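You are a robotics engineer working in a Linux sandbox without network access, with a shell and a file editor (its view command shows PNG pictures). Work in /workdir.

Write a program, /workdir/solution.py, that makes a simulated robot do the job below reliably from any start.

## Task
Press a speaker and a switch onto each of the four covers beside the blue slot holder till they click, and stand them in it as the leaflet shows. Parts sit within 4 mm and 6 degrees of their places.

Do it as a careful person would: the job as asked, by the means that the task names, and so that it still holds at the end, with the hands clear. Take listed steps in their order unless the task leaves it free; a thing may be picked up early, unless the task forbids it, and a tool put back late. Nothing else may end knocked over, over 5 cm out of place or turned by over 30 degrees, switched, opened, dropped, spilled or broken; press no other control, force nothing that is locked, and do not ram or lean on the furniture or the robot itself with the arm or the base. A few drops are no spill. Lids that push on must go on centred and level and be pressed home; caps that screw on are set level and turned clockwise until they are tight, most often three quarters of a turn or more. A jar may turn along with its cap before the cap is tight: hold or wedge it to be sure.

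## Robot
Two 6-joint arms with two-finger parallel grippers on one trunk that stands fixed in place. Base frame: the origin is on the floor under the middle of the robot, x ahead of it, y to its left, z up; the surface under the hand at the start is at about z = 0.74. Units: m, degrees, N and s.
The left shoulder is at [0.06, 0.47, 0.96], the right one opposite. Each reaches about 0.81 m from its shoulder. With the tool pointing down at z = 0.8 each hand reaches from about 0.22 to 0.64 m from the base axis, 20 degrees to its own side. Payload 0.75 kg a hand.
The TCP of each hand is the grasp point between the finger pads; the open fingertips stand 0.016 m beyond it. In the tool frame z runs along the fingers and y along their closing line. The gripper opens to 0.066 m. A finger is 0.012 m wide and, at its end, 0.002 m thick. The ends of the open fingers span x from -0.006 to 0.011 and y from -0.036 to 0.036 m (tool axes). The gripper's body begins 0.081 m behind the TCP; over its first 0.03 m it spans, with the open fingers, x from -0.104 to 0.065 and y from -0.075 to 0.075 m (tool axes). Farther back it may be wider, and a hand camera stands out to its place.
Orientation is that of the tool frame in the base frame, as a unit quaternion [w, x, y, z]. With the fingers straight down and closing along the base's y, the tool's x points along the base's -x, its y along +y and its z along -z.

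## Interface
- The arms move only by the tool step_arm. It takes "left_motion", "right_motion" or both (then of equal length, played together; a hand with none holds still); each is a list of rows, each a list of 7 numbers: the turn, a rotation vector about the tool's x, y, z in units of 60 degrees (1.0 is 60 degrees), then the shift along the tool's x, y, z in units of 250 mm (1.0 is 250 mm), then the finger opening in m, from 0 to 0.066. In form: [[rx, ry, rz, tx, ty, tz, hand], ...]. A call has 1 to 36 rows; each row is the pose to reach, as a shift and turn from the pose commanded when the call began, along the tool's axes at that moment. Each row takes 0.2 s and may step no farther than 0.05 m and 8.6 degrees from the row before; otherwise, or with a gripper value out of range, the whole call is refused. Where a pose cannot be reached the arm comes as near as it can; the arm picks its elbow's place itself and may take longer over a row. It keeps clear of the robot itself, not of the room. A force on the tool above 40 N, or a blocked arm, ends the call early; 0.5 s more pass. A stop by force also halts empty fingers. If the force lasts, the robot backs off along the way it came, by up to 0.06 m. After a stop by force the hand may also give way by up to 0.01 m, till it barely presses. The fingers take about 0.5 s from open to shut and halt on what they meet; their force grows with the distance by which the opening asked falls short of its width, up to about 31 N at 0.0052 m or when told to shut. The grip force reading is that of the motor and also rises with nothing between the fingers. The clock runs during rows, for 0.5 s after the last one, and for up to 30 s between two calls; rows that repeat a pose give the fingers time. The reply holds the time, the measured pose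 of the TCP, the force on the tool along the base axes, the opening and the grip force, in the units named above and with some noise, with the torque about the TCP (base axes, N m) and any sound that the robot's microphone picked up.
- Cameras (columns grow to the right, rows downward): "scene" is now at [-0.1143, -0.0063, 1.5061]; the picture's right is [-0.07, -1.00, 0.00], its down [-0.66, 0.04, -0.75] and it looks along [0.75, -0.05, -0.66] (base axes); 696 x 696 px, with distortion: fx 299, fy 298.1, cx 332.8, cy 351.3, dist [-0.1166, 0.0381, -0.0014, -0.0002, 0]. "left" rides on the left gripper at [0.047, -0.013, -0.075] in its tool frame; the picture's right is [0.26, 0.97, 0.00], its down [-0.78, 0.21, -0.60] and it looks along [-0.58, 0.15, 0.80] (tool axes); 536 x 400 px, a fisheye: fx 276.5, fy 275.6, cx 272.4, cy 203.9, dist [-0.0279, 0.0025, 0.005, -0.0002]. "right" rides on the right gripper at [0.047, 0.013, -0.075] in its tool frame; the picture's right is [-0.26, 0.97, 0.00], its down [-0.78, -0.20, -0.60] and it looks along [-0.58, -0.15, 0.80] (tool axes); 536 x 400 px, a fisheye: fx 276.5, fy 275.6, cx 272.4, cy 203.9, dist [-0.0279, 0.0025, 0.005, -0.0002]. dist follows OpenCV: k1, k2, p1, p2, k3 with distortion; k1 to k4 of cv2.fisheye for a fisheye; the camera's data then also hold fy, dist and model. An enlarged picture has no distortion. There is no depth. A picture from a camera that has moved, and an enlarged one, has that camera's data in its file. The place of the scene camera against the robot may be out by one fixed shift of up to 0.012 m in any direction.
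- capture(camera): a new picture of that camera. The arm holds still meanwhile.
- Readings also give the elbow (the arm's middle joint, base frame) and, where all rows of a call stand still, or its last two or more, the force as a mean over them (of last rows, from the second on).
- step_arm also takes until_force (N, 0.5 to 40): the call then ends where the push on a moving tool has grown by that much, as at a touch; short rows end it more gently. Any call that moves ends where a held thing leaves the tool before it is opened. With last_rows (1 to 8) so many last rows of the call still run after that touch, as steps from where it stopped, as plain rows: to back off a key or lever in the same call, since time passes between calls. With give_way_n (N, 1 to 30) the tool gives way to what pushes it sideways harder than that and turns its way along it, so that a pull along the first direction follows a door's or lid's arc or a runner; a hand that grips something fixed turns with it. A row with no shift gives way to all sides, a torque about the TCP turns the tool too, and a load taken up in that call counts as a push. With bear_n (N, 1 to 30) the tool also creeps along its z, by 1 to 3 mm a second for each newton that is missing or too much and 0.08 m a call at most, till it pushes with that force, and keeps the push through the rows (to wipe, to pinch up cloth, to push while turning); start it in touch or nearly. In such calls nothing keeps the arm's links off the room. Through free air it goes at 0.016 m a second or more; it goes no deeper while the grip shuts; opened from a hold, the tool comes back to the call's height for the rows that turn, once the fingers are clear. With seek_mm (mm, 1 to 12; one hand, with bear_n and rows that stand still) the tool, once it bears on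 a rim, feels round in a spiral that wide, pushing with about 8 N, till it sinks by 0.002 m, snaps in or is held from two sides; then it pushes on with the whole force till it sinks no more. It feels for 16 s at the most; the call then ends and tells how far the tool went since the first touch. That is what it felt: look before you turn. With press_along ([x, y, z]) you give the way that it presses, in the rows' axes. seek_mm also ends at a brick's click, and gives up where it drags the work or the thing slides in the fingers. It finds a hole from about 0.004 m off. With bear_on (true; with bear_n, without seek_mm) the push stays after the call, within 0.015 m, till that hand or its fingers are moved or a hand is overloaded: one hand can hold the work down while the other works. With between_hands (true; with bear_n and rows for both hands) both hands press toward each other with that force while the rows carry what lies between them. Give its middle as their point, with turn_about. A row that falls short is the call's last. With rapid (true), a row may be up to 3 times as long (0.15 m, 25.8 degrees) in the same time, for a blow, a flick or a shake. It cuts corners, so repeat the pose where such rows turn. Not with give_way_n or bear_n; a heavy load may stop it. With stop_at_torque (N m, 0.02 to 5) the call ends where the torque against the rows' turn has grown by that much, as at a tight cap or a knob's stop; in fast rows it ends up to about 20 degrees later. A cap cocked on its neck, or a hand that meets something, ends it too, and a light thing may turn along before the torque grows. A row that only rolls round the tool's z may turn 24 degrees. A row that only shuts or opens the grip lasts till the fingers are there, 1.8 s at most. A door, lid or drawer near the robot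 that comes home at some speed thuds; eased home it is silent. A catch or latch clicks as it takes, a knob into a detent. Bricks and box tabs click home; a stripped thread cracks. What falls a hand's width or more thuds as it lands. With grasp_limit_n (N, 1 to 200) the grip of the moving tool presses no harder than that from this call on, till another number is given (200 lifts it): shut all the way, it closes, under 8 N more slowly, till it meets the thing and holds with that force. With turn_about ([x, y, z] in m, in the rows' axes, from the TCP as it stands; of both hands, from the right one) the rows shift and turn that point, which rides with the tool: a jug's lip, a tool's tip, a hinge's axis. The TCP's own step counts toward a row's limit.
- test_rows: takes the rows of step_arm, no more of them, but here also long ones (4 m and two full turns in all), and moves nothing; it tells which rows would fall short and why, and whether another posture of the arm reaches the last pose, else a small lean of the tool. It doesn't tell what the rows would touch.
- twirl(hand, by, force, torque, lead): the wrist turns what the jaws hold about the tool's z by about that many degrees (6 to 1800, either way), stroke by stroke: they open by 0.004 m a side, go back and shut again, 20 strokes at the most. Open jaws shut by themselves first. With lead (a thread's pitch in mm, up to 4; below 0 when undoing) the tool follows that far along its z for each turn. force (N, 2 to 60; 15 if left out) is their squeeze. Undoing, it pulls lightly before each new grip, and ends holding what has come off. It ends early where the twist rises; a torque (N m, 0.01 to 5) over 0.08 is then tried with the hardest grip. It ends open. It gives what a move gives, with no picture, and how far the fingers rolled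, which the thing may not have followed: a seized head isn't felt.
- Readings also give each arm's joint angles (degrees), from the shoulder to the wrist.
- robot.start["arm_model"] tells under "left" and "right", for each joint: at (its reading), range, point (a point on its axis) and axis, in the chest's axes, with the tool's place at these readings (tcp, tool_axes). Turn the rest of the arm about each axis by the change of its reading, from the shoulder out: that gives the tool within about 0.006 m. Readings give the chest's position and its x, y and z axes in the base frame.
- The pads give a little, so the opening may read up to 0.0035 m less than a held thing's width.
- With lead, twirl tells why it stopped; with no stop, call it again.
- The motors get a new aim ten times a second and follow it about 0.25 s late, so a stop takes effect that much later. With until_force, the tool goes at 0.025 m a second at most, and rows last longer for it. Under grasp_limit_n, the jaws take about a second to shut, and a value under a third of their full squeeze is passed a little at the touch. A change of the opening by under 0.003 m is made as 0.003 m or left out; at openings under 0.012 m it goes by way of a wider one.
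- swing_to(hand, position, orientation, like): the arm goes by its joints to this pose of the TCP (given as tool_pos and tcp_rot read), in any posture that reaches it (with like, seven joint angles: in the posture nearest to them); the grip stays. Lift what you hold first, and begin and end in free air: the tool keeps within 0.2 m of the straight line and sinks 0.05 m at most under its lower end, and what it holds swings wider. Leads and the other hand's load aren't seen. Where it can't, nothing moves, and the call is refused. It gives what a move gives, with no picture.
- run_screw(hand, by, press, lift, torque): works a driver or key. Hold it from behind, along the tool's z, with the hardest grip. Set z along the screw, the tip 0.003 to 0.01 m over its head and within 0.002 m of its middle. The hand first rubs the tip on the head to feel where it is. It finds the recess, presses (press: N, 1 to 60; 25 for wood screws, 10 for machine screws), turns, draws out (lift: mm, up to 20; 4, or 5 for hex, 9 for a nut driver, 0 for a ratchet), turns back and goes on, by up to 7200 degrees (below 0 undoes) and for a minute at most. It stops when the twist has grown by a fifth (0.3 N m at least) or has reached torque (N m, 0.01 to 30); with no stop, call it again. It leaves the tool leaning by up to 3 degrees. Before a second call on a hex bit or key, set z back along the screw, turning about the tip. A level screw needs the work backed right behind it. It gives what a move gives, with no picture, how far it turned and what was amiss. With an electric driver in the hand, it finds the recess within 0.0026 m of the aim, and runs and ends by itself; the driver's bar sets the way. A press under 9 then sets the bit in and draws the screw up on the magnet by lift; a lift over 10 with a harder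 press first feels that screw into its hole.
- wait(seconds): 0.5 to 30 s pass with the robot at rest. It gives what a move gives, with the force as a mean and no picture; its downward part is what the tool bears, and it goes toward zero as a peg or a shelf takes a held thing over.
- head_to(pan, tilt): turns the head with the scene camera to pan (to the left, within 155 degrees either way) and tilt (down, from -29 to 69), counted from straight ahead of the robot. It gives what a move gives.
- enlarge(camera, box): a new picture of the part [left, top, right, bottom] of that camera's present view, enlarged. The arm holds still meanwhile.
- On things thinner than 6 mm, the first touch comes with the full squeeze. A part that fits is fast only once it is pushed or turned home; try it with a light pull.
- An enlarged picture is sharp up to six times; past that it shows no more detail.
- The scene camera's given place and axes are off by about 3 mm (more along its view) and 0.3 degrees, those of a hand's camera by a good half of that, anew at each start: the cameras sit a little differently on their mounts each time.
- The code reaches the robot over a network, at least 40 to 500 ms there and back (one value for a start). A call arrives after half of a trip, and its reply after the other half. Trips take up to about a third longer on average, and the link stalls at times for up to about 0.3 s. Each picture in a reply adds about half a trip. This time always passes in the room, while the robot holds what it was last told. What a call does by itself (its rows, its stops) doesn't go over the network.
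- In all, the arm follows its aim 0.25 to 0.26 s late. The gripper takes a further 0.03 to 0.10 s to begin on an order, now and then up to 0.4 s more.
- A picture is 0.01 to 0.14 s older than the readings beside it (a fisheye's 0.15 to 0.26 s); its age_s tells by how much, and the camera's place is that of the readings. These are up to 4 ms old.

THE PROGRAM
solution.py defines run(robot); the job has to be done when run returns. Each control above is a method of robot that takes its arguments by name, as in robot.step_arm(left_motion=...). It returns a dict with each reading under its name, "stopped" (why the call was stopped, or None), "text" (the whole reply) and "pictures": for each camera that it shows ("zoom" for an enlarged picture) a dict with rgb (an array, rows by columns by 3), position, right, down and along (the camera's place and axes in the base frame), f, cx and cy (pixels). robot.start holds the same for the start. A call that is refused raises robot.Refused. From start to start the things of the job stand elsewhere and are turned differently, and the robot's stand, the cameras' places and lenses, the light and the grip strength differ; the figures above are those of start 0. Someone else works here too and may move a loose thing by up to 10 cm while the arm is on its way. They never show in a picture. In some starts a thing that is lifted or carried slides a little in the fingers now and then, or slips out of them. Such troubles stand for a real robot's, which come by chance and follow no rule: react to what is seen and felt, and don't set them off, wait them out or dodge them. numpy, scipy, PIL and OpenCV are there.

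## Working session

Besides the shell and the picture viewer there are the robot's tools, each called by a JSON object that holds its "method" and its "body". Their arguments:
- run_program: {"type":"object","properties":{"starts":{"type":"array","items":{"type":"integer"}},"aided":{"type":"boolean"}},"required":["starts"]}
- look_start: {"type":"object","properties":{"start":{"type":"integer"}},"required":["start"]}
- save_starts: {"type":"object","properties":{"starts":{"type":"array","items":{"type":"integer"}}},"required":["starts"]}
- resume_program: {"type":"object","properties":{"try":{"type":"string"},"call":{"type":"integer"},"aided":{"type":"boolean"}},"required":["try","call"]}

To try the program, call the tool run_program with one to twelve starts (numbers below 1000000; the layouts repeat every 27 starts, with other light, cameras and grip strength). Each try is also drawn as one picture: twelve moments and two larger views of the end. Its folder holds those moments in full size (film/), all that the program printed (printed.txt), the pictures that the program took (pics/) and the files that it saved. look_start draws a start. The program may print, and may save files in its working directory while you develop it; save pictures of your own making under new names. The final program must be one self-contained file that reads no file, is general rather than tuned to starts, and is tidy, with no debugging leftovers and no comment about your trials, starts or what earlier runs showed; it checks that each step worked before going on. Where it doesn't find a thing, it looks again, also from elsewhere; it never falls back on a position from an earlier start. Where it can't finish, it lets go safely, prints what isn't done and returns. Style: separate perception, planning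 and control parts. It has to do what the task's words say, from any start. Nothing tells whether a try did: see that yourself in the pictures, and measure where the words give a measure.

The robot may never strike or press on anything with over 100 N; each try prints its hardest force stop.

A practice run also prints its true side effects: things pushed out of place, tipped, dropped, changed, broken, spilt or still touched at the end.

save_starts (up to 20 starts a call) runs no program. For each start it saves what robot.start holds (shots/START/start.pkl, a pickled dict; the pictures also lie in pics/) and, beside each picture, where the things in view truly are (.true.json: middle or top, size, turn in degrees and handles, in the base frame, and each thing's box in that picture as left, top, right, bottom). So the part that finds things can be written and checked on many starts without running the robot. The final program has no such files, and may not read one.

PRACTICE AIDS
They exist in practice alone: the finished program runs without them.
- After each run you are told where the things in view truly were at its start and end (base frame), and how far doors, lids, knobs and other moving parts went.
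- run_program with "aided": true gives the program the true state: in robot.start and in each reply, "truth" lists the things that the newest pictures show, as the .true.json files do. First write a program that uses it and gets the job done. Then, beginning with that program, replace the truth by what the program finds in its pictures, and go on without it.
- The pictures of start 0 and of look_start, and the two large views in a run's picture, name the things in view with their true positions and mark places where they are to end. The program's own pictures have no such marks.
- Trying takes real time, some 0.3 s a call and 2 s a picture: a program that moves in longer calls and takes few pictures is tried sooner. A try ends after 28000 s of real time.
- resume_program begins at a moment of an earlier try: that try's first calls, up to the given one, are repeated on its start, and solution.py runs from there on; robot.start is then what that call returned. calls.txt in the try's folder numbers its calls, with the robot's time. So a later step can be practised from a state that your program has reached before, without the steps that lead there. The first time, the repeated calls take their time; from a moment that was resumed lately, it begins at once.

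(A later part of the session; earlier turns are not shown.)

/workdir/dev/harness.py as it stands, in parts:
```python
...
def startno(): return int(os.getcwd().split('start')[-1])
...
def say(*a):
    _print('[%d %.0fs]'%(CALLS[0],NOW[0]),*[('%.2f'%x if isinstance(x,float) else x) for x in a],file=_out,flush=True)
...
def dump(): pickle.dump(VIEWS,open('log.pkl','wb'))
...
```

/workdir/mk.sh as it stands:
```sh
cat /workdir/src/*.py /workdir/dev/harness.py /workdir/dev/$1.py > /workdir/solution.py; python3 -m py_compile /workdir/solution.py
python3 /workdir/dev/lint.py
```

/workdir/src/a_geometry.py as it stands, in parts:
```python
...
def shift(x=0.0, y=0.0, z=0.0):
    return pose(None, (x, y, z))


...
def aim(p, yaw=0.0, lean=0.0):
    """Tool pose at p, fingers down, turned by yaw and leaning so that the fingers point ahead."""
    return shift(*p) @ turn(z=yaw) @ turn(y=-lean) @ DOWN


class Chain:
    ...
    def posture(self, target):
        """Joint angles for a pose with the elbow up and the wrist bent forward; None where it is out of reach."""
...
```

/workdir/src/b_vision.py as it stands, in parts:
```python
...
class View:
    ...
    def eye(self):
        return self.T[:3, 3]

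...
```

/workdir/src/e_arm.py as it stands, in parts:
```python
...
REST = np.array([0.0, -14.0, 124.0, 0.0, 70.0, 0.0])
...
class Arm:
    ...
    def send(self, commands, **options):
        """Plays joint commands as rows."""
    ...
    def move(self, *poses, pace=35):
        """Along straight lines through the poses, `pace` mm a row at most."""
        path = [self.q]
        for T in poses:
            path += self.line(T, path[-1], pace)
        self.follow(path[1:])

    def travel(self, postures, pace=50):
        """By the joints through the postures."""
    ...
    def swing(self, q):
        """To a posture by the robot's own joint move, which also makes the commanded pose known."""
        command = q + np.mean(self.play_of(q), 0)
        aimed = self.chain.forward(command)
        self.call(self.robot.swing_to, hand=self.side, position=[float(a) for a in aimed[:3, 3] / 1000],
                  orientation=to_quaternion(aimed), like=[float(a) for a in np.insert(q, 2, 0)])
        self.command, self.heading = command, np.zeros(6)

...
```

```bash
cd /workdir && sed -n 140,200p src/a_geometry.py; cat > dev/x30.py <<'E'
def experiment(robot):
    arm=Arm(robot,'left' if startno()%2==0 else 'right'); arm.swing(REST)
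    T=aim((365,0,800),90,0); q=arm.posture(shift(z=45)@T); arm.travel([q]); arm.move(T,pace=20); D=[]
    def do(d,rows=1):
        q0=arm.q.copy(); c0=arm.command.copy(); arm.send([arm.command+d]*rows); D.append((c0,q0,arm.command.copy(),arm.q.copy(),arm.force))
        say('cmd',np.array(d).round(2),'dq',(arm.q-q0).round(2),'lag',(arm.command-arm.q).round(2))
    E=np.eye(6)
    do(0*E[0],5); do(0*E[0],5)
    for a in [0.1]*5+[-0.1]*7+[0.3,0.3,-0.3,-0.3,0.6,-0.6]: do(a*E[4])
    for a in [0.1]*5+[0.25]*3: do(a*E[1])
    do(0*E[0],10)
    for a in [0.15]*7+[-0.15]*9: do(a*E[2])
    for a in [0.3,0.3,-0.3,-0.3,-0.3,0.3]: do(a*E[3])
    for a in [0.06]*6+[-0.06]*6: do(a*E[0])
    pickle.dump(D,open('D.pkl','wb'))
E
sh mk.sh x30
```

```text
class Chain:
    """Kinematics of one six-joint arm."""
    USED = [0, 1, 3, 4, 5, 6]

    def __init__(self, model, chest):
        chest = 1000 * np.asarray(chest, float)
        self.at = np.array(model["at"], float)[self.USED]
        self.limits = np.array(model["range"], float)[self.USED]
        self.points = 1000 * np.array(model["point"], float)[self.USED] + chest
        self.axes = unit(np.array(model["axis"], float)[self.USED])
        self.tool = pose(square_up(np.array(model["tool_axes"]).T), 1000 * np.array(model["tcp"]) + chest)
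        tool, axes, points = self.joints(np.zeros(6))
        self.shoulder, self.wrist, self.handedness = points[1], apply(inv(tool), points[4]), np.sign(axes[0, 2])
        self.upper_arm, self.forearm = (complex(*link[::-2]) for link in (points[2] - points[1], points[4] - points[2]))

    def joints(self, q):
        """The tool's pose, and each joint's axis and a point on it."""
        T, axes, points = np.eye(4), [], []
        for axis, point, angle in zip(self.axes, self.points, q - self.at):
            axes.append(T[:3, :3] @ axis)
            points.append(apply(T, point))
            R = rot(axis * angle)
            T = T @ pose(R, point - R @ point)
        return T @ self.tool, np.array(axes), np.array(points)

    def forward(self, q):
        return self.joints(q)[0]

    def jacobian(self, q):
        T, axes, points = self.joints(q)
        return T, np.vstack([np.radians(np.cross(axes, T[:3, 3] - points)).T, axes.T])

    def inverse(self, target, q):
        """Joint angles for a pose, nearest to q; None where it is out of reach."""
        q = np.array(q, float)
        for _ in range(40):
            T, J = self.jacobian(q)
            error = np.r_[target[:3, 3] - T[:3, 3], rotvec(target[:3, :3] @ T[:3, :3].T)]
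            if np.abs(error).max() < 1e-3:
                return q
            change = np.linalg.solve(J.T @ J + 1e-4 * np.eye(6), J.T @ error)
            q += change * min(1.0, 20 / np.abs(change).max())
        return None

    def posture(self, target):
        """Joint angles for a pose with the elbow up and the wrist bent forward; None where it is out of reach."""
        x, y, z = apply(target, self.wrist) - self.shoulder
        a, b, out = self.upper_arm, self.forearm, complex(z, np.hypot(x, y))
        cosine = (abs(out) ** 2 - abs(a) ** 2 - abs(b) ** 2) / (2 * abs(a * b))
        if abs(cosine) > 1:
            return None
        swivel, elbow = np.arctan2(y, x), np.arccos(cosine) + np.angle(a / b)
        shoulder = np.angle(out / (a + b * np.exp(1j * elbow)))
        M = rot((0, -np.degrees(shoulder + elbow), 0)) @ rot((0, 0, -np.degrees(swivel))) @ target[:3, :3]
        rolls = self.handedness * np.array([swivel, np.arctan2(M[1, 2], M[0, 2]), np.arctan2(M[2, 1], -M[2, 0])])
        return np.degrees([rolls[0], shoulder, elbow, rolls[1], np.arccos(np.clip(M[2, 2], -1, 1)), rolls[2]])

    def room(self, q):
        """Degrees left to the nearest joint limit."""
        return np.minimum(q - self.limits[:, 0], self.limits[:, 1] - q).min()

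no attribute part size 1010
no attribute part shape 1011
```

{"method": "run_program", "body": {"starts": [0], "aided": true}}

```text
start 0: the program ran to its end; ended at 61 s after 66 calls; force stops 0; side effects: none; picture: runs/037_start0/film.png
truly, at the start (base frame, m): bare safe cover middle [0.399, -0.056, 0.749], turned -87.0 degrees; bare safe cover middle [0.402, -0.232, 0.749], turned -159.0 degrees; bare safe cover middle [0.603, -0.055, 0.749], turned -84.0 degrees; bare safe cover middle [0.626, -0.212, 0.749], turned -93.0 degrees; green safe speaker middle [0.4, 0.172, 0.756], turned -90.0 degrees; silver power switch middle [0.307, 0.181, 0.743], turned -80.0 degrees; green safe speaker middle [0.4, 0.136, 0.756], turned -90.0 degrees; silver power switch middle [0.302, 0.112, 0.743], turned 73.0 degrees; green safe speaker middle [0.4, 0.1, 0.756], turned -90.0 degrees; silver power switch middle [0.302, 0.053, 0.743], turned 77.0 degrees; green safe speaker middle [0.4, 0.064, 0.756], turned -90.0 degrees; silver power switch middle [0.358, 0.064, 0.757], turned -90.0 degrees; white parts board middle [0.378, 0.118, 0.747], turned -90.0 degrees; grey tray middle [0.415, 0.305, 0.751], turned -90.0 degrees
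truly, at the end (base frame, m): bare safe cover middle [0.399, -0.056, 0.749], turned -87.0 degrees; bare safe cover middle [0.402, -0.232, 0.749], turned -159.0 degrees; bare safe cover middle [0.603, -0.055, 0.749], turned -84.0 degrees; bare safe cover middle [0.626, -0.212, 0.749], turned -93.0 degrees; green safe speaker middle [0.4, 0.172, 0.756], turned -90.0 degrees; silver power switch middle [0.307, 0.181, 0.743], turned -80.0 degrees; green safe speaker middle [0.4, 0.136, 0.756], turned -90.0 degrees; silver power switch middle [0.302, 0.112, 0.743], turned 73.0 degrees; green safe speaker middle [0.4, 0.1, 0.756], turned -90.0 degrees; silver power switch middle [0.302, 0.053, 0.743], turned 77.0 degrees; green safe speaker middle [0.4, 0.064, 0.756], turned -90.0 degrees; silver power switch middle [0.358, 0.064, 0.757], turned -90.0 degrees; white parts board middle [0.378, 0.118, 0.747], turned -90.0 degrees; grey tray middle [0.415, 0.305, 0.751], turned -90.0 degrees; green test cell middle [0.66, 0.34, 0.765], turned -90.0 degrees
```

```bash
cd /workdir && sed 's/  */ /g; s/^\[[0-9]* [0-9]*s\]//; s/-\?0\. /0 /g; s/-\?0\.\]/0]/g' runs/037_start0/log.txt
```

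```text
 go left [365. 0 845.] err [-1.6 1.7 -1.6] [ 0.3 0.2 -0.2] q [ 57. 49. 54. 0 77. 147.]
 go left [365. 0 800] err [-1. 0.3 -1.2] [ 0.3 0.2 -0.2] q [ 57. 53. 55. 0 72. 147.]
 cmd [0 0 0 0 0 0] dq [0 0.03 0.03 0 0.05 0 ] lag [ 0.06 -0.5 0.17 0 -0.46 0.18]
 cmd [0 0 0 0 0 0] dq [ 0.01 0.02 0.06 0.01 -0.03 0 ] lag [ 0.05 -0.52 0.11 -0.01 -0.43 0.18]
 cmd [0 0 0 0 0.1 0 ] dq [-0.01 0.03 0.02 0 0 0 ] lag [ 0.06 -0.55 0.09 0 -0.32 0.18]
 cmd [0 0 0 0 0.1 0 ] dq [ 0 0 0.04 0 -0.06 0 ] lag [ 0.06 -0.56 0.06 0 -0.16 0.18]
 cmd [0 0 0 0 0.1 0 ] dq [ 0 0.02 0.01 0 0 0 ] lag [ 0.06 -0.58 0.04 0 -0.06 0.18]
 cmd [0 0 0 0 0.1 0 ] dq [ 0.01 0.04 0.35 0.01 -0.21 0 ] lag [ 0.05 -0.62 -0.31 -0.02 0.26 0.18]
 cmd [0 0 0 0 0.1 0 ] dq [ 0.01 0.01 0.18 0.01 -0.03 0 ] lag [ 0.04 -0.63 -0.49 -0.02 0.39 0.18]
 cmd [0 0 0 0 -0.1 0 ] dq [ 0 0 0 -0.01 0.01 0 ] lag [ 0.03 -0.63 -0.48 -0.01 0.28 0.17]
 cmd [0 0 0 0 -0.1 0 ] dq [0 0.02 -0.05 0 0.04 0 ] lag [ 0.03 -0.66 -0.43 -0.01 0.14 0.17]
 cmd [0 0 0 0 -0.1 0 ] dq [0 0 -0.03 0 0.17 0 ] lag [ 0.04 -0.65 -0.4 -0.01 -0.13 0.18]
 cmd [0 0 0 0 -0.1 0 ] dq [ 0.02 0.03 -0.18 0.01 0.11 0 ] lag [ 0.02 -0.68 -0.22 -0.02 -0.34 0.17]
 cmd [0 0 0 0 -0.1 0 ] dq [-0.03 0.02 0 -0.04 -0.28 -0.03] lag [ 0.04 -0.71 -0.22 0.02 -0.16 0.21]
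 cmd [0 0 0 0 -0.1 0 ] dq [0 0.01 0.01 0.01 0 0.11] lag [ 0.04 -0.71 -0.22 0.01 -0.26 0.09]
 cmd [0 0 0 0 -0.1 0 ] dq [ 0 0.01 -0.01 0 -0.01 0 ] lag [ 0.03 -0.73 -0.21 0.01 -0.34 0.09]
 cmd [0 0 0 0 0.3 0 ] dq [ 0 0.02 -0.03 0 -0.03 0 ] lag [ 0.03 -0.75 -0.19 0.01 -0.01 0.09]
 cmd [0 0 0 0 0.3 0 ] dq [ 0 0 0.05 0 -0.05 0 ] lag [ 0.03 -0.75 -0.24 0.01 0.33 0.09]
 cmd [0 0 0 0 -0.3 0 ] dq [ 0.01 0.02 -0.02 -0.03 0.19 -0.03] lag [ 0.02 -0.76 -0.22 0.03 -0.15 0.12]
 cmd [0 0 0 0 -0.3 0 ] dq [ 0.03 -0.01 -0.01 -0.07 -0.32 0.01] lag [0 -0.76 -0.21 0.1 -0.13 0.11]
 cmd [0 0 0 0 0.6 0 ] dq [ 0.02 0.01 0 -0.02 0.01 0 ] lag [-0.02 -0.76 -0.22 0.12 0.46 0.11]
 cmd [0 0 0 0 -0.6 0 ] dq [-0.01 0.01 0.03 0.1 0.03 0.03] lag [-0.02 -0.77 -0.25 0.02 -0.17 0.08]
 cmd [0 0.1 0 0 0 0 ] dq [-0.02 0.02 -0.04 0.04 -0.01 -0.01] lag [ 0 -0.69 -0.21 -0.02 -0.16 0.09]
 cmd [0 0.1 0 0 0 0 ] dq [0 0.03 0.01 -0.01 -0.11 0 ] lag [ 0.01 -0.62 -0.22 -0.01 -0.05 0.09]
 cmd [0 0.1 0 0 0 0 ] dq [0 0 0.02 0 -0.07 0 ] lag [ 0.01 -0.52 -0.24 -0.01 0.03 0.09]
 cmd [0 0.1 0 0 0 0 ] dq [0 0.02 0.01 0 0 0 ] lag [ 0.01 -0.43 -0.25 -0.01 0.03 0.09]
 cmd [0 0.1 0 0 0 0 ] dq [ 0 0.02 0.01 0.02 -0.01 0 ] lag [ 0.01 -0.35 -0.25 -0.03 0.04 0.09]
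 cmd [0 0.25 0 0 0 0 ] dq [-0.01 0.35 0.05 -0.02 0.09 0 ] lag [ 0.02 -0.45 -0.3 -0.01 -0.06 0.09]
 cmd [0 0.25 0 0 0 0 ] dq [ 0.01 0.22 -0.02 -0.01 0.07 0 ] lag [ 0.01 -0.42 -0.28 0 -0.12 0.09]
 cmd [0 0.25 0 0 0 0 ] dq [-0.01 0.04 0.25 0 -0.58 0 ] lag [ 0.02 -0.22 -0.53 0 0.46 0.09]
 cmd [0 0 0 0 0 0] dq [ 0.05 0.04 0.09 0 0.01 0.01] lag [-0.02 -0.26 -0.61 0 0.45 0.08]
 cmd [0 0 0.15 0 0 0 ] dq [-0.01 0.39 -0.32 -0.01 0.8 0 ] lag [-0.01 -0.65 -0.15 0.01 -0.35 0.08]
 cmd [0 0 0.15 0 0 0 ] dq [ 0.01 0.03 -0.05 -0.01 0.03 -0.03] lag [-0.02 -0.69 0.05 0.03 -0.38 0.11]
 cmd [0 0 0.15 0 0 0 ] dq [0 0.01 0 0 -0.01 0 ] lag [-0.02 -0.7 0.2 0.03 -0.37 0.11]
 cmd [0 0 0.15 0 0 0 ] dq [0 0.03 0.29 0 -0.32 0 ] lag [-0.01 -0.73 0.07 0.03 -0.05 0.12]
 cmd [0 0 0.15 0 0 0 ] dq [ 0.02 0.03 0.15 0.01 -0.12 0 ] lag [-0.03 -0.76 0.06 0.02 0.08 0.11]
 cmd [0 0 0.15 0 0 0 ] dq [ 0 -0.02 0.43 0.01 -0.07 0 ] lag [-0.03 -0.74 -0.22 0.01 0.14 0.11]
 cmd [0 0 0.15 0 0 0 ] dq [0 0.02 0.01 0 0 0 ] lag [-0.03 -0.76 -0.08 0.01 0.14 0.11]
 cmd [0 0 -0.15 0 0 0 ] dq [ 0 0.02 -0.02 -0.01 0.18 0 ] lag [-0.03 -0.78 -0.21 0.02 -0.04 0.11]
 cmd [0 0 -0.15 0 0 0 ] dq [0 -0.01 0 0.01 0.11 0.01] lag [-0.03 -0.77 -0.36 0.01 -0.15 0.1 ]
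 cmd [0 0 -0.15 0 0 0 ] dq [0 0.04 -0.1 -0.03 0.08 -0.01] lag [-0.02 -0.81 -0.41 0.04 -0.23 0.11]
 cmd [0 0 -0.15 0 0 0 ] dq [0 0 -0.36 0.01 0.03 0 ] lag [-0.02 -0.81 -0.19 0.03 -0.25 0.11]
 cmd [0 0 -0.15 0 0 0 ] dq [ 0.01 -0.01 0 -0.07 -0.08 0.01] lag [-0.03 -0.8 -0.34 0.11 -0.17 0.11]
 cmd [0 0 -0.15 0 0 0 ] dq [ 0.01 0 -0.01 -0.02 -0.02 0 ] lag [-0.04 -0.8 -0.48 0.13 -0.15 0.1 ]
 cmd [0 0 -0.15 0 0 0 ] dq [0 0.02 -0.23 0.02 0.07 0 ] lag [-0.04 -0.82 -0.41 0.11 -0.22 0.1 ]
 cmd [0 0 -0.15 0 0 0 ] dq [0 0.01 -0.03 0.01 -0.29 0 ] lag [-0.03 -0.83 -0.53 0.11 0.07 0.11]
 cmd [0 0 -0.15 0 0 0 ] dq [ 0 0.03 -0.06 0 0.03 0 ] lag [-0.04 -0.86 -0.63 0.11 0.04 0.1 ]
 cmd [0 0 0 0.3 0 0 ] dq [0 0.01 -0.02 0 -0.01 0 ] lag [-0.04 -0.87 -0.61 0.41 0.06 0.11]
 cmd [0 0 0 0.3 0 0 ] dq [-0.02 0.01 -0.02 0.39 -0.03 0.11] lag [-0.02 -0.88 -0.59 0.31 0.09 -0.01]
 cmd [0 0 0 -0.3 0 0 ] dq [ 0 0 -0.01 0 -0.01 0 ] lag [-0.02 -0.88 -0.58 0.01 0.1 -0.01]
 cmd [0 0 0 -0.3 0 0 ] dq [-0.02 0.01 0 -0.01 -0.01 0 ] lag [0 -0.89 -0.57 -0.28 0.11 -0.01]
 cmd [0 0 0 -0.3 0 0 ] dq [-0.03 0 0.02 0.01 -0.08 -0.01] lag [ 0.03 -0.9 -0.59 -0.6 0.18 0 ]
 cmd [0 0 0 0.3 0 0 ] dq [-0.01 0 -0.01 0 -0.01 0 ] lag [ 0.04 -0.9 -0.58 -0.29 0.19 0 ]
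 cmd [0.06 0 0 0 0 0 ] dq [ 0 0.03 -0.06 0 0.03 0 ] lag [ 0.09 -0.93 -0.53 -0.3 0.16 0 ]
 cmd [0.06 0 0 0 0 0 ] dq [ 0.02 0.01 0.01 -0.07 0 0.01] lag [ 0.14 -0.93 -0.54 -0.22 0.16 -0.01]
 cmd [0.06 0 0 0 0 0 ] dq [ 0 0 -0.01 0 -0.01 0 ] lag [ 0.19 -0.94 -0.53 -0.23 0.17 -0.01]
 cmd [0.06 0 0 0 0 0 ] dq [ 0.05 0.01 -0.01 -0.03 -0.01 0.01] lag [ 0.2 -0.95 -0.51 -0.2 0.18 -0.02]
 cmd [0.06 0 0 0 0 0 ] dq [ 0.03 0 0.01 0.01 0.01 0 ] lag [ 0.23 -0.95 -0.52 -0.21 0.17 -0.03]
 cmd [0.06 0 0 0 0 0 ] dq [ 0.05 -0.02 0.03 -0.01 0.04 0.01] lag [ 0.24 -0.92 -0.55 -0.2 0.14 -0.04]
 cmd [-0.06 0 0 0 0 0 ] dq [ 0.04 0 0 0 0 -0.02] lag [ 0.15 -0.93 -0.55 -0.2 0.14 -0.01]
 cmd [-0.06 0 0 0 0 0 ] dq [ 0.01 0 0.01 0 0.01 0 ] lag [ 0.08 -0.92 -0.56 -0.2 0.13 -0.01]
 cmd [-0.06 0 0 0 0 0 ] dq [0 0.03 -0.04 0 0 0 ] lag [ 0.02 -0.96 -0.52 -0.2 0.14 -0.01]
 cmd [-0.06 0 0 0 0 0 ] dq [ 0.01 0 0 -0.07 0 0.01] lag [-0.05 -0.95 -0.52 -0.12 0.13 -0.02]
 cmd [-0.06 0 0 0 0 0 ] dq [-0.01 0 -0.01 0 -0.01 0 ] lag [-0.1 -0.96 -0.52 -0.12 0.14 -0.02]
 cmd [-0.06 0 0 0 0 0 ] dq [-0.03 0 0 -0.01 0 -0.01] lag [-0.13 -0.96 -0.52 -0.11 0.14 -0.01]
 END cpu 0.87
```

```bash
cd /workdir && cat > dev/x31.py <<'E'
def experiment(robot):
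    arm=Arm(robot,'left' if startno()%2==0 else 'right'); arm.swing(REST)
    T=aim((365,0,800),90,0); q=arm.posture(shift(z=45)@T); arm.travel([q]); arm.move(T,pace=20); D=[]; E=np.eye(6)
    def do(d,amp,n=1):
        q0=arm.q.copy(); c0=arm.command.copy(); arm.send([c0+d+amp*E[5],c0+d]*n); D.append((c0,q0,arm.command.copy(),arm.q.copy(),arm.force))
        say(amp,np.array(d).round(2)[1:5],'dq',(arm.q-q0).round(2)[1:5],'lag',(arm.command-arm.q).round(2)[1:5])
    for amp in (1.5,4):
        do(0*E[0],amp)
        for a in [0.1]*5+[-0.1]*6+[0.3,-0.3]: do(a*E[4],amp)
    for a in [0.2]*4+[-0.2]*5: do(a*E[3],2)
    for a in [0.15]*6: do(a*E[1],2)
    pickle.dump(D,open('D.pkl','wb'))
E
sh mk.sh x31
```

```text
no attribute part size 1010
no attribute part shape 1011
```

{"method": "run_program", "body": {"starts": [0]}}

```text
start 0: the program ran to its end; ended at 51 s after 46 calls; force stops 0; side effects: none; picture: runs/038_start0/film.png
truly, at the start (base frame, m): bare safe cover middle [0.399, -0.056, 0.749], turned -87.0 degrees; bare safe cover middle [0.402, -0.232, 0.749], turned -159.0 degrees; bare safe cover middle [0.603, -0.055, 0.749], turned -84.0 degrees; bare safe cover middle [0.626, -0.212, 0.749], turned -93.0 degrees; green safe speaker middle [0.4, 0.172, 0.756], turned -90.0 degrees; silver power switch middle [0.307, 0.181, 0.743], turned -80.0 degrees; green safe speaker middle [0.4, 0.136, 0.756], turned -90.0 degrees; silver power switch middle [0.302, 0.112, 0.743], turned 73.0 degrees; green safe speaker middle [0.4, 0.1, 0.756], turned -90.0 degrees; silver power switch middle [0.302, 0.053, 0.743], turned 77.0 degrees; green safe speaker middle [0.4, 0.064, 0.756], turned -90.0 degrees; silver power switch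 middle [0.358, 0.064, 0.757], turned -90.0 degrees; white parts board middle [0.378, 0.118, 0.747], turned -90.0 degrees; grey tray middle [0.415, 0.305, 0.751], turned -90.0 degrees
truly, at the end (base frame, m): bare safe cover middle [0.399, -0.056, 0.749], turned -87.0 degrees; bare safe cover middle [0.402, -0.232, 0.749], turned -159.0 degrees; bare safe cover middle [0.603, -0.055, 0.749], turned -84.0 degrees; bare safe cover middle [0.626, -0.212, 0.749], turned -93.0 degrees; green safe speaker middle [0.4, 0.172, 0.756], turned -90.0 degrees; silver power switch middle [0.307, 0.181, 0.743], turned -80.0 degrees; green safe speaker middle [0.4, 0.136, 0.756], turned -90.0 degrees; silver power switch middle [0.302, 0.112, 0.743], turned 73.0 degrees; green safe speaker middle [0.4, 0.1, 0.756], turned -90.0 degrees; silver power switch middle [0.302, 0.053, 0.743], turned 77.0 degrees; green safe speaker middle [0.4, 0.064, 0.756], turned -90.0 degrees; silver power switch middle [0.358, 0.064, 0.757], turned -90.0 degrees; white parts board middle [0.378, 0.118, 0.747], turned -90.0 degrees; grey tray middle [0.415, 0.305, 0.751], turned -90.0 degrees; green test cell middle [0.66, 0.34, 0.765], turned -90.0 degrees
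```

```bash
cd /workdir && sed 's/  */ /g; s/^\[[0-9]* [0-9]*s\]//; s/-\?0\. /0 /g; s/-\?0\.\]/0]/g' runs/038_start0/log.txt
```

```text
 go left [365. 0 845.] err [-1.8 1.5 -1.2] [ 0.2 0.2 -0.1] q [ 57. 49. 54. 0 77. 147.]
 go left [365. 0 800] err [-0.3 -0.2 -0.7] [0 0.1 -0.1] q [ 57. 53. 55. 0 72. 147.]
 1.50 [0 0 0 0] dq [ 0.19 0.07 -0.1 -0.06] lag [-0.51 -0.07 -0.06 0.02]
 1.50 [0 0 0 0.1] dq [ 0.07 0.22 0.01 -0.06] lag [-0.58 -0.29 -0.07 0.19]
 1.50 [0 0 0 0.1] dq [ 0.01 0 -0.01 -0.01] lag [-0.59 -0.29 -0.06 0.29]
 1.50 [0 0 0 0.1] dq [0.02 0.08 0.01 0.02] lag [-0.61 -0.38 -0.07 0.38]
 1.50 [0 0 0 0.1] dq [ 0.01 0 -0.01 0.1 ] lag [-0.62 -0.38 -0.07 0.38]
 1.50 [0 0 0 0.1] dq [ 0.01 -0.01 0 0.07] lag [-0.64 -0.37 -0.07 0.41]
 1.50 [0 0 0 -0.1] dq [-0.01 0.02 0.01 0.12] lag [-0.63 -0.39 -0.08 0.18]
 1.50 [0 0 0 -0.1] dq [ 0.03 -0.05 -0.02 -0.05] lag [-0.65 -0.34 -0.06 0.14]
 1.50 [0 0 0 -0.1] dq [ 0.07 -0.08 -0.09 -0.15] lag [-0.72 -0.26 0.03 0.19]
 1.50 [0 0 0 -0.1] dq [-0.01 0.08 0.1 0.26] lag [-0.72 -0.34 -0.07 -0.17]
 1.50 [0 0 0 -0.1] dq [ 0.04 -0.02 -0.02 -0.43] lag [-0.76 -0.31 -0.06 0.16]
 1.50 [0 0 0 -0.1] dq [0 0 -0.01 0.09] lag [-0.76 -0.31 -0.04 -0.03]
 1.50 [0 0 0 0.3] dq [ 0.01 -0.1 0.13 0.31] lag [-0.77 -0.21 -0.18 -0.04]
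 1.50 [0 0 0 -0.3] dq [ 0.01 0.09 -0.01 -0.57] lag [-0.78 -0.3 -0.16 0.23]
 4 [0 0 0 0] dq [ 0.04 -0.01 -0.08 0.26] lag [-0.82 -0.29 -0.08 -0.03]
 4 [0 0 0 0.1] dq [-0.01 -0.01 0.08 0.3 ] lag [-0.82 -0.28 -0.17 -0.23]
 4 [0 0 0 0.1] dq [ 0.01 0.05 -0.1 -0.16] lag [-0.83 -0.34 -0.07 0.02]
 4 [0 0 0 0.1] dq [-0.02 0 -0.01 0.3 ] lag [-0.81 -0.33 -0.06 -0.17]
 4 [0 0 0 0.1] dq [ 0.06 0 0.01 -0.33] lag [-0.87 -0.33 -0.08 0.25]
 4 [0 0 0 0.1] dq [ 0 -0.01 -0.02 0.29] lag [-0.88 -0.32 -0.06 0.06]
 4 [0 0 0 -0.1] dq [-0.02 0.05 0.02 -0.04] lag [-0.86 -0.38 -0.08 0 ]
 4 [0 0 0 -0.1] dq [ 0.03 -0.07 -0.04 -0.08] lag [-0.89 -0.31 -0.04 -0.01]
 4 [0 0 0 -0.1] dq [ 0.01 0.03 -0.08 -0.14] lag [-0.91 -0.33 0.04 0.02]
 4 [0 0 0 -0.1] dq [0 0.01 0.03 -0.08] lag [-0.9 -0.34 0.02 0.01]
 4 [0 0 0 -0.1] dq [ 0.01 -0.01 0.08 -0.03] lag [-0.92 -0.33 -0.06 -0.07]
 4 [0 0 0 -0.1] dq [ 0.01 -0.01 -0.1 -0.2 ] lag [-0.93 -0.33 0.03 0.03]
 4 [0 0 0 0.3] dq [ 0.02 -0.04 0.11 0.46] lag [-0.95 -0.29 -0.08 -0.12]
 4 [0 0 0 -0.3] dq [ 0.01 0 -0.1 -0.49] lag [-0.95 -0.29 0.02 0.07]
 2 [0 0 0.2 0 ] dq [ 0.01 0 0.21 -0.01] lag [-0.96 -0.3 0.01 0.08]
 2 [0 0 0.2 0 ] dq [-0.01 0 0.17 -0.02] lag [-0.95 -0.29 0.04 0.09]
 2 [0 0 0.2 0 ] dq [ 0.03 -0.05 0.11 0.03] lag [-0.98 -0.24 0.13 0.06]
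 2 [0 0 0.2 0 ] dq [ 0.01 -0.02 0.08 0.08] lag [-0.99 -0.22 0.24 -0.02]
 2 [0 0 -0.2 0 ] dq [ 0.01 0.01 0.01 -0.15] lag [-1. -0.23 0.04 0.13]
 2 [0 0 -0.2 0 ] dq [ 0.01 0.08 -0.06 -0.21] lag [-1.01 -0.31 -0.1 0.34]
 2 [0 0 -0.2 0 ] dq [ 0.01 0.02 -0.32 0.29] lag [-1.02 -0.32 0.02 0.05]
 2 [0 0 -0.2 0 ] dq [-0.02 0.09 -0.03 -0.09] lag [-1. -0.41 -0.15 0.14]
 2 [0 0 -0.2 0 ] dq [ 0.01 0.01 -0.07 0 ] lag [-1. -0.42 -0.28 0.14]
 2 [0.15 0 0 0 ] dq [ 0.03 -0.01 -0.32 -0.12] lag [-0.89 -0.41 0.04 0.26]
 2 [0.15 0 0 0 ] dq [ 0.01 -0.02 0.28 0.18] lag [-0.75 -0.39 -0.24 0.08]
 2 [0.15 0 0 0 ] dq [ 0.01 -0.09 -0.18 0.31] lag [-0.61 -0.29 -0.06 -0.23]
 2 [0.15 0 0 0 ] dq [ 0.22 -0.16 0 0.12] lag [-0.67 -0.13 -0.06 -0.35]
 2 [0.15 0 0 0 ] dq [ 0.3 -0.15 0.01 0.06] lag [-0.82 0.02 -0.08 -0.4 ]
 2 [0.15 0 0 0 ] dq [-0.01 0.17 -0.02 -0.52] lag [-0.67 -0.16 -0.05 0.12]
 END cpu 0.57
```

```bash
cd /workdir && wc -l src/*.py && cat src/e_arm.py
```

```text
   200 src/a_geometry.py
   322 src/b_vision.py
   205 src/c_models.py
   253 src/d_finding.py
   172 src/d_scene.py
   293 src/e_arm.py
    69 src/f_calibration.py
   397 src/g_planning.py
   459 src/h_task.py
  2370 total
# ======================================================================================
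# Control: one arm with its gripper and camera. Poses are true ones, not those of the readings.
# ======================================================================================

class Trouble(Exception):
    """A step did not work."""


class Stopped(Trouble):
    """A move was ended early by the robot."""


OPEN = 66.0
REST = np.array([0.0, -14.0, 124.0, 0.0, 70.0, 0.0])
STIFFNESS = np.array([43.0, 284.0, 284.0, 10.4, 37.0, 10.4])     # of the joints, N m per radian


class Arm:
    def __init__(self, robot, side):
        self.robot, self.side = robot, side
        self.sign = 1 if side == "left" else -1
        self.chain = Chain(robot.start["arm_model"][side], robot.start["chest position"])
        self.shoulder = self.chain.shoulder
        self.offsets, self.base = np.zeros(6), np.eye(4)
        self.held, self.grasp, self.snapped = None, None, False
        self.read(robot.start)
        self.lens = View(robot.start["pictures"][side])
        self.mount = inv(self.tool) @ self.lens.T
        self.command, self.asked_opening = self.q.copy(), self.opening
        self.heading = np.zeros(6)

    # ---- readings

    def read(self, reply):
        """Takes in a reply; the tool's pose in it sharpens the rounded joint angles."""
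        def value(name):
            return np.array(reply[f"{self.side}_{name}"], float)

        q, T = value("joint angles")[Chain.USED], pose(from_quaternion(value("tcp_rot")), 1000 * value("tool_pos"))
        reached, J = self.chain.jacobian(q)
        error = np.r_[T[:3, 3] - reached[:3, 3], rotvec(T[:3, :3] @ reached[:3, :3].T)]
        self.q = q + np.linalg.solve(J.T @ J + 4 * np.eye(6), J.T @ error)
        self.opening = 1000 * float(value("opening"))
        self.force = value("mean force" if f"{self.side}_mean force" in reply else "ft_force")
        self.snapped |= "snap" in str(reply.get("heard"))

    def place(self, q):
        return self.base @ self.chain.forward(q + self.offsets)

    @property
    def tool(self):
        return self.place(self.q)

    @property
    def load(self):
        """The pose of the thing held."""
        return self.tool @ inv(self.grasp)

    @property
    def fingers(self):
        return [solid.grown(0.5).placed(self.tool) for solid in finger_solids(self.opening)]

    @property
    def parked(self):
        return np.abs(self.q - REST).max() < 3

    def bearing(self, point):
        return np.degrees(np.arctan2(point[1] - self.shoulder[1], point[0] - self.shoulder[0]))

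    def look(self, point, span):
        """An enlarged picture, about `span` mm wide at that point."""
        self.lens.T = self.tool @ self.mount
        size = np.array(self.lens.rgb.shape[1::-1])
        half = min(self.lens.f[0] * span / 2 / np.linalg.norm(point - self.lens.eye), size[1] / 2)
        middle = np.clip(self.lens.pixels(np.asarray(point, float)), half, size - half)
        box = [int(a) for a in np.r_[middle - half, middle + half]]
        view = View(self.robot.enlarge(camera=self.side, box=box)["pictures"]["zoom"])
        view.T, view.screens = self.tool @ self.mount, self.fingers
        return view

    # ---- kinematics

    def solve(self, T, near):
        q = self.chain.inverse(inv(self.base) @ T, near + self.offsets)
        return None if q is None else q - self.offsets

    def posture(self, T):
        """The joint angles for a pose, well away from a straight elbow or wrist; None if there are none."""
        q = self.chain.posture(inv(self.base) @ T)
        if q is None or q[2] < 30 or q[4] < 15 or abs(q[3]) > 150 or self.chain.room(q - self.offsets) < 4:
            return None
        return q - self.offsets

    def line(self, T, q, pace):
        """Joint angles along the straight line from the posture q to the pose T."""
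        start, path = self.place(q), []
        distance, angle = gap(start, T)
        for t in easing(max(distance / pace, angle * 3 / pace)):
            q = self.solve(blend(start, T, t), q)
            if q is None or self.chain.room(q) < 1:
                raise Trouble(f"the {self.side} arm cannot reach {T[:3, 3].round()}")
            path.append(q)
        return path

    def sweep(self, goal, q, pace):
        """Joint angles evenly from the posture q to the posture `goal`."""
        distance = gap(self.place(q), self.place(goal))[0]
        return [q + t * (goal - q) for t in easing(max(distance / pace, np.abs(goal - q).max() * 3 / pace))]

    @staticmethod
    def play_of(q):
        """How far the command must lie from a joint to move it backward and forward."""
        return (np.array([-0.12, -1.85 - 0.023 * q[1], -0.7, -0.1, -0.1, -0.05]),
                np.array([0.14, -0.25, 0.0, 0.1, 0.1, 0.05]))

    # ---- moves

    def call(self, control, **arguments):
        try:
            reply = control(**arguments)
        except self.robot.Refused as refusal:
            raise Trouble(f"{self.side} arm: {refusal}") from None
        self.read(reply)
        return reply

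    def send(self, commands, **options):
        """Plays joint commands as rows."""
        fine = [self.command]
        for command in commands:
            distance, angle = gap(self.chain.forward(fine[-1]), self.chain.forward(command))
            fine += list(np.linspace(fine[-1], command, 2 + int(max(distance / 110, angle / 20)))[1:])
        for first in range(1, len(fine), 36):
            origin = inv(self.chain.forward(self.command))
            poses = [origin @ self.chain.forward(c) for c in fine[first:first + 36]]
            rows = [[float(a) for a in np.r_[rotvec(T) / 60, T[:3, 3] / 250, self.asked_opening / 1000]] for T in poses]
            rapid = (np.array([gap(a, b) for a, b in zip([np.eye(4)] + poses, poses)]) > (48, 8.3)).any()
            reply = self.call(self.robot.step_arm, **{f"{self.side}_motion": rows}, rapid=bool(rapid), **options)
            self.command = fine[first:first + 36][-1]
            if reply["stopped"]:
                self.command = self.q.copy()
                raise Stopped(f"{self.side} arm: {reply['stopped']}")

    def lead(self, path):
        """Commands that make the joints follow a path in spite of their friction."""
        commands, command, before = [], self.command, self.q
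        for k, q in enumerate(path):
            low, high = self.play_of(q)
            way = np.sign(q - before) * (np.abs(q - before) > 0.01)
            ahead = np.where(way > 0, high, low)
            taken_up = np.where(way != 0, before + ahead, command)
            if k == 0 and np.abs(taken_up - command).max() > 0.8:
                commands.append(taken_up)
            command, before = np.where(way != 0, q + ahead, command), q
            self.heading = np.where(way != 0, way, self.heading)
            commands.append(command)
        return commands

    def follow(self, path):
        self.send(self.lead(path))

    def move(self, *poses, pace=35):
        """Along straight lines through the poses, `pace` mm a row at most."""
        path = [self.q]
        for T in poses:
            path += self.line(T, path[-1], pace)
        self.follow(path[1:])

    def travel(self, postures, pace=50):
        """By the joints through the postures."""
        path = [self.q]
        for q in postures:
            if np.abs(q - path[-1]).max() > 0.2:
                path += self.sweep(q, path[-1], pace)
        self.follow(path[1:])
        self.check_arrival(self.place(postures[-1]))

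    def check_arrival(self, T):
        if gap(self.tool, T)[0] > 11:
            self.swing(self.q)
            raise Trouble(f"the {self.side} arm does not get to {T[:3, 3].round()}")

    def pause(self):
        self.call(self.robot.wait, seconds=0.5)

    def swing(self, q):
        """To a posture by the robot's own joint move, which also makes the commanded pose known."""
        command = q + np.mean(self.play_of(q), 0)
        aimed = self.chain.forward(command)
        self.call(self.robot.swing_to, hand=self.side, position=[float(a) for a in aimed[:3, 3] / 1000],
                  orientation=to_quaternion(aimed), like=[float(a) for a in np.insert(q, 2, 0)])
        self.command, self.heading = command, np.zeros(6)

    def inner_command(self):
        """The joint command that the robot holds: its wrist settles a little off the turn asked."""
        aimed, command = self.chain.forward(self.command)[:3, 3], np.r_[self.command[:3], self.q[3:]]
        for _ in range(2):
            T, J = self.chain.jacobian(command)
            command[:3] += np.linalg.solve(J[:3, :3], aimed - T[:3, 3])
        return command

    def nudge(self, goal, point=TIP):
        """A short shift, with no turn asked, that brings a point of the tool to the goal."""
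        inner = self.inner_command()
        low, high = self.play_of(self.q)
        lag = inner - self.q
        low = np.where((self.heading < 0) & (lag < low + 0.3) | (lag < low), lag, low)
        high = np.where((self.heading > 0) & (lag > high - 0.3) | (lag > high), lag, high)
        low[3:] = high[3:] = 0
        rates = np.linalg.inv(self.chain.jacobian(inner)[1])[:, :3]

        def outcome(by):
            return np.clip(self.q, inner + rates @ by - high, inner + rates @ by - low)

        wanted = goal - apply(self.tool, point)
        by = least_squares(lambda by: np.r_[apply(self.place(outcome(by)), point) - goal, 0.03 * (by - wanted)],
                           wanted, x_scale=5.0).x
        start, before = self.chain.forward(self.command), self.q
        count = 1 + int(np.linalg.norm(by) / 3)
        self.send([self.chain.inverse(shift(*by * (k + 1) / count) @ start, self.command) for k in range(count)])
        self.heading = np.where(np.abs(self.q - before) > 0.03, np.sign(self.q - before), self.heading)

    def creep(self, goal, way, tolerance, point=TIP, stride=2.2, touch=4.0):
        """Brings a point of the tool to the goal along `way`, in short steps; False where it meets something."""
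        free = self.force @ way
        for _ in range(int(max(0, (goal - apply(self.tool, point)) @ way) / stride) + 3):
            error = goal - apply(self.tool, point)
            ahead = error @ way
            if ahead < tolerance and np.linalg.norm(error - ahead * way) < tolerance * (1 if ahead > 0 else 2):
                break
            self.nudge(goal - way * (ahead - np.clip(ahead, 0, stride)), point)
            if free - self.force @ way > touch:
                return False
        return True

    def approach(self, T, start, tolerance=0.3, point=TIP, way=None):
        """Comes to a pose along the fingers, creeping over the last `start` mm."""
        way = T[:3, 2] if way is None else way
        self.move(shift(*(-start * way)) @ T, pace=20)
        self.check_arrival(shift(*(-start * way)) @ T)
        return self.creep(apply(T, point), way, tolerance, point)

    def drag(self, T, force):
        """Along a straight line to the pose, bearing down with that force by way of the joints' softness."""
        commands = self.lead([self.q] + self.line(T, self.q, 10))
        self.send([c + np.degrees(np.degrees(-force * self.chain.jacobian(c)[1][2]) / 1000 / STIFFNESS)
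                   for c in commands])

    def press_home(self, force, width):
        """Presses down while feeling round for the seat, `width` mm at most; tells whether something snapped."""
        along = [float(a) for a in -self.chain.forward(self.command)[2, :3]]
        try:
            self.send([self.command] * 3, bear_n=force, seek_mm=width, press_along=along)
        except Stopped:
            pass
        self.command, self.heading = self.q.copy(), np.zeros(6)
        return self.snapped

    def grip(self, opening, limit=200):
        self.asked_opening = opening
        self.send([self.command], grasp_limit_n=limit)

    def let_go(self, opening):
        self.held = None
        self.grip(opening)


def easing(rows):
    """Fractions of a way that takes about so many rows at full pace, with a gentle start and end."""
    count = int(np.ceil(rows))
    if rows < 0.15:
        return np.ones(1)
    speeds = np.r_[0.4, np.ones(count), 0.45, 0.12]
    return np.cumsum(speeds) / speeds.sum()


class Head:
    """The camera on the robot's head, set once to look at the table."""

    def __init__(self, robot):
        self.robot, self.shift = robot, np.eye(4)
        robot.head_to(pan=0, tilt=52)
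        self.whole = View(robot.capture(camera="scene")["pictures"]["scene"])

    def look(self, point, span):
        """An enlarged picture, about `span` mm wide at that point."""
        middle = self.whole.pixels(np.asarray(point, float))
        half = self.whole.f[0] * span / 2 / np.linalg.norm(point - self.whole.eye)
        box = [int(a) for a in np.r_[middle - half, middle + half]]
        view = View(self.robot.enlarge(camera="scene", box=box)["pictures"]["zoom"])
        view.T = self.shift @ view.T
        return view
```

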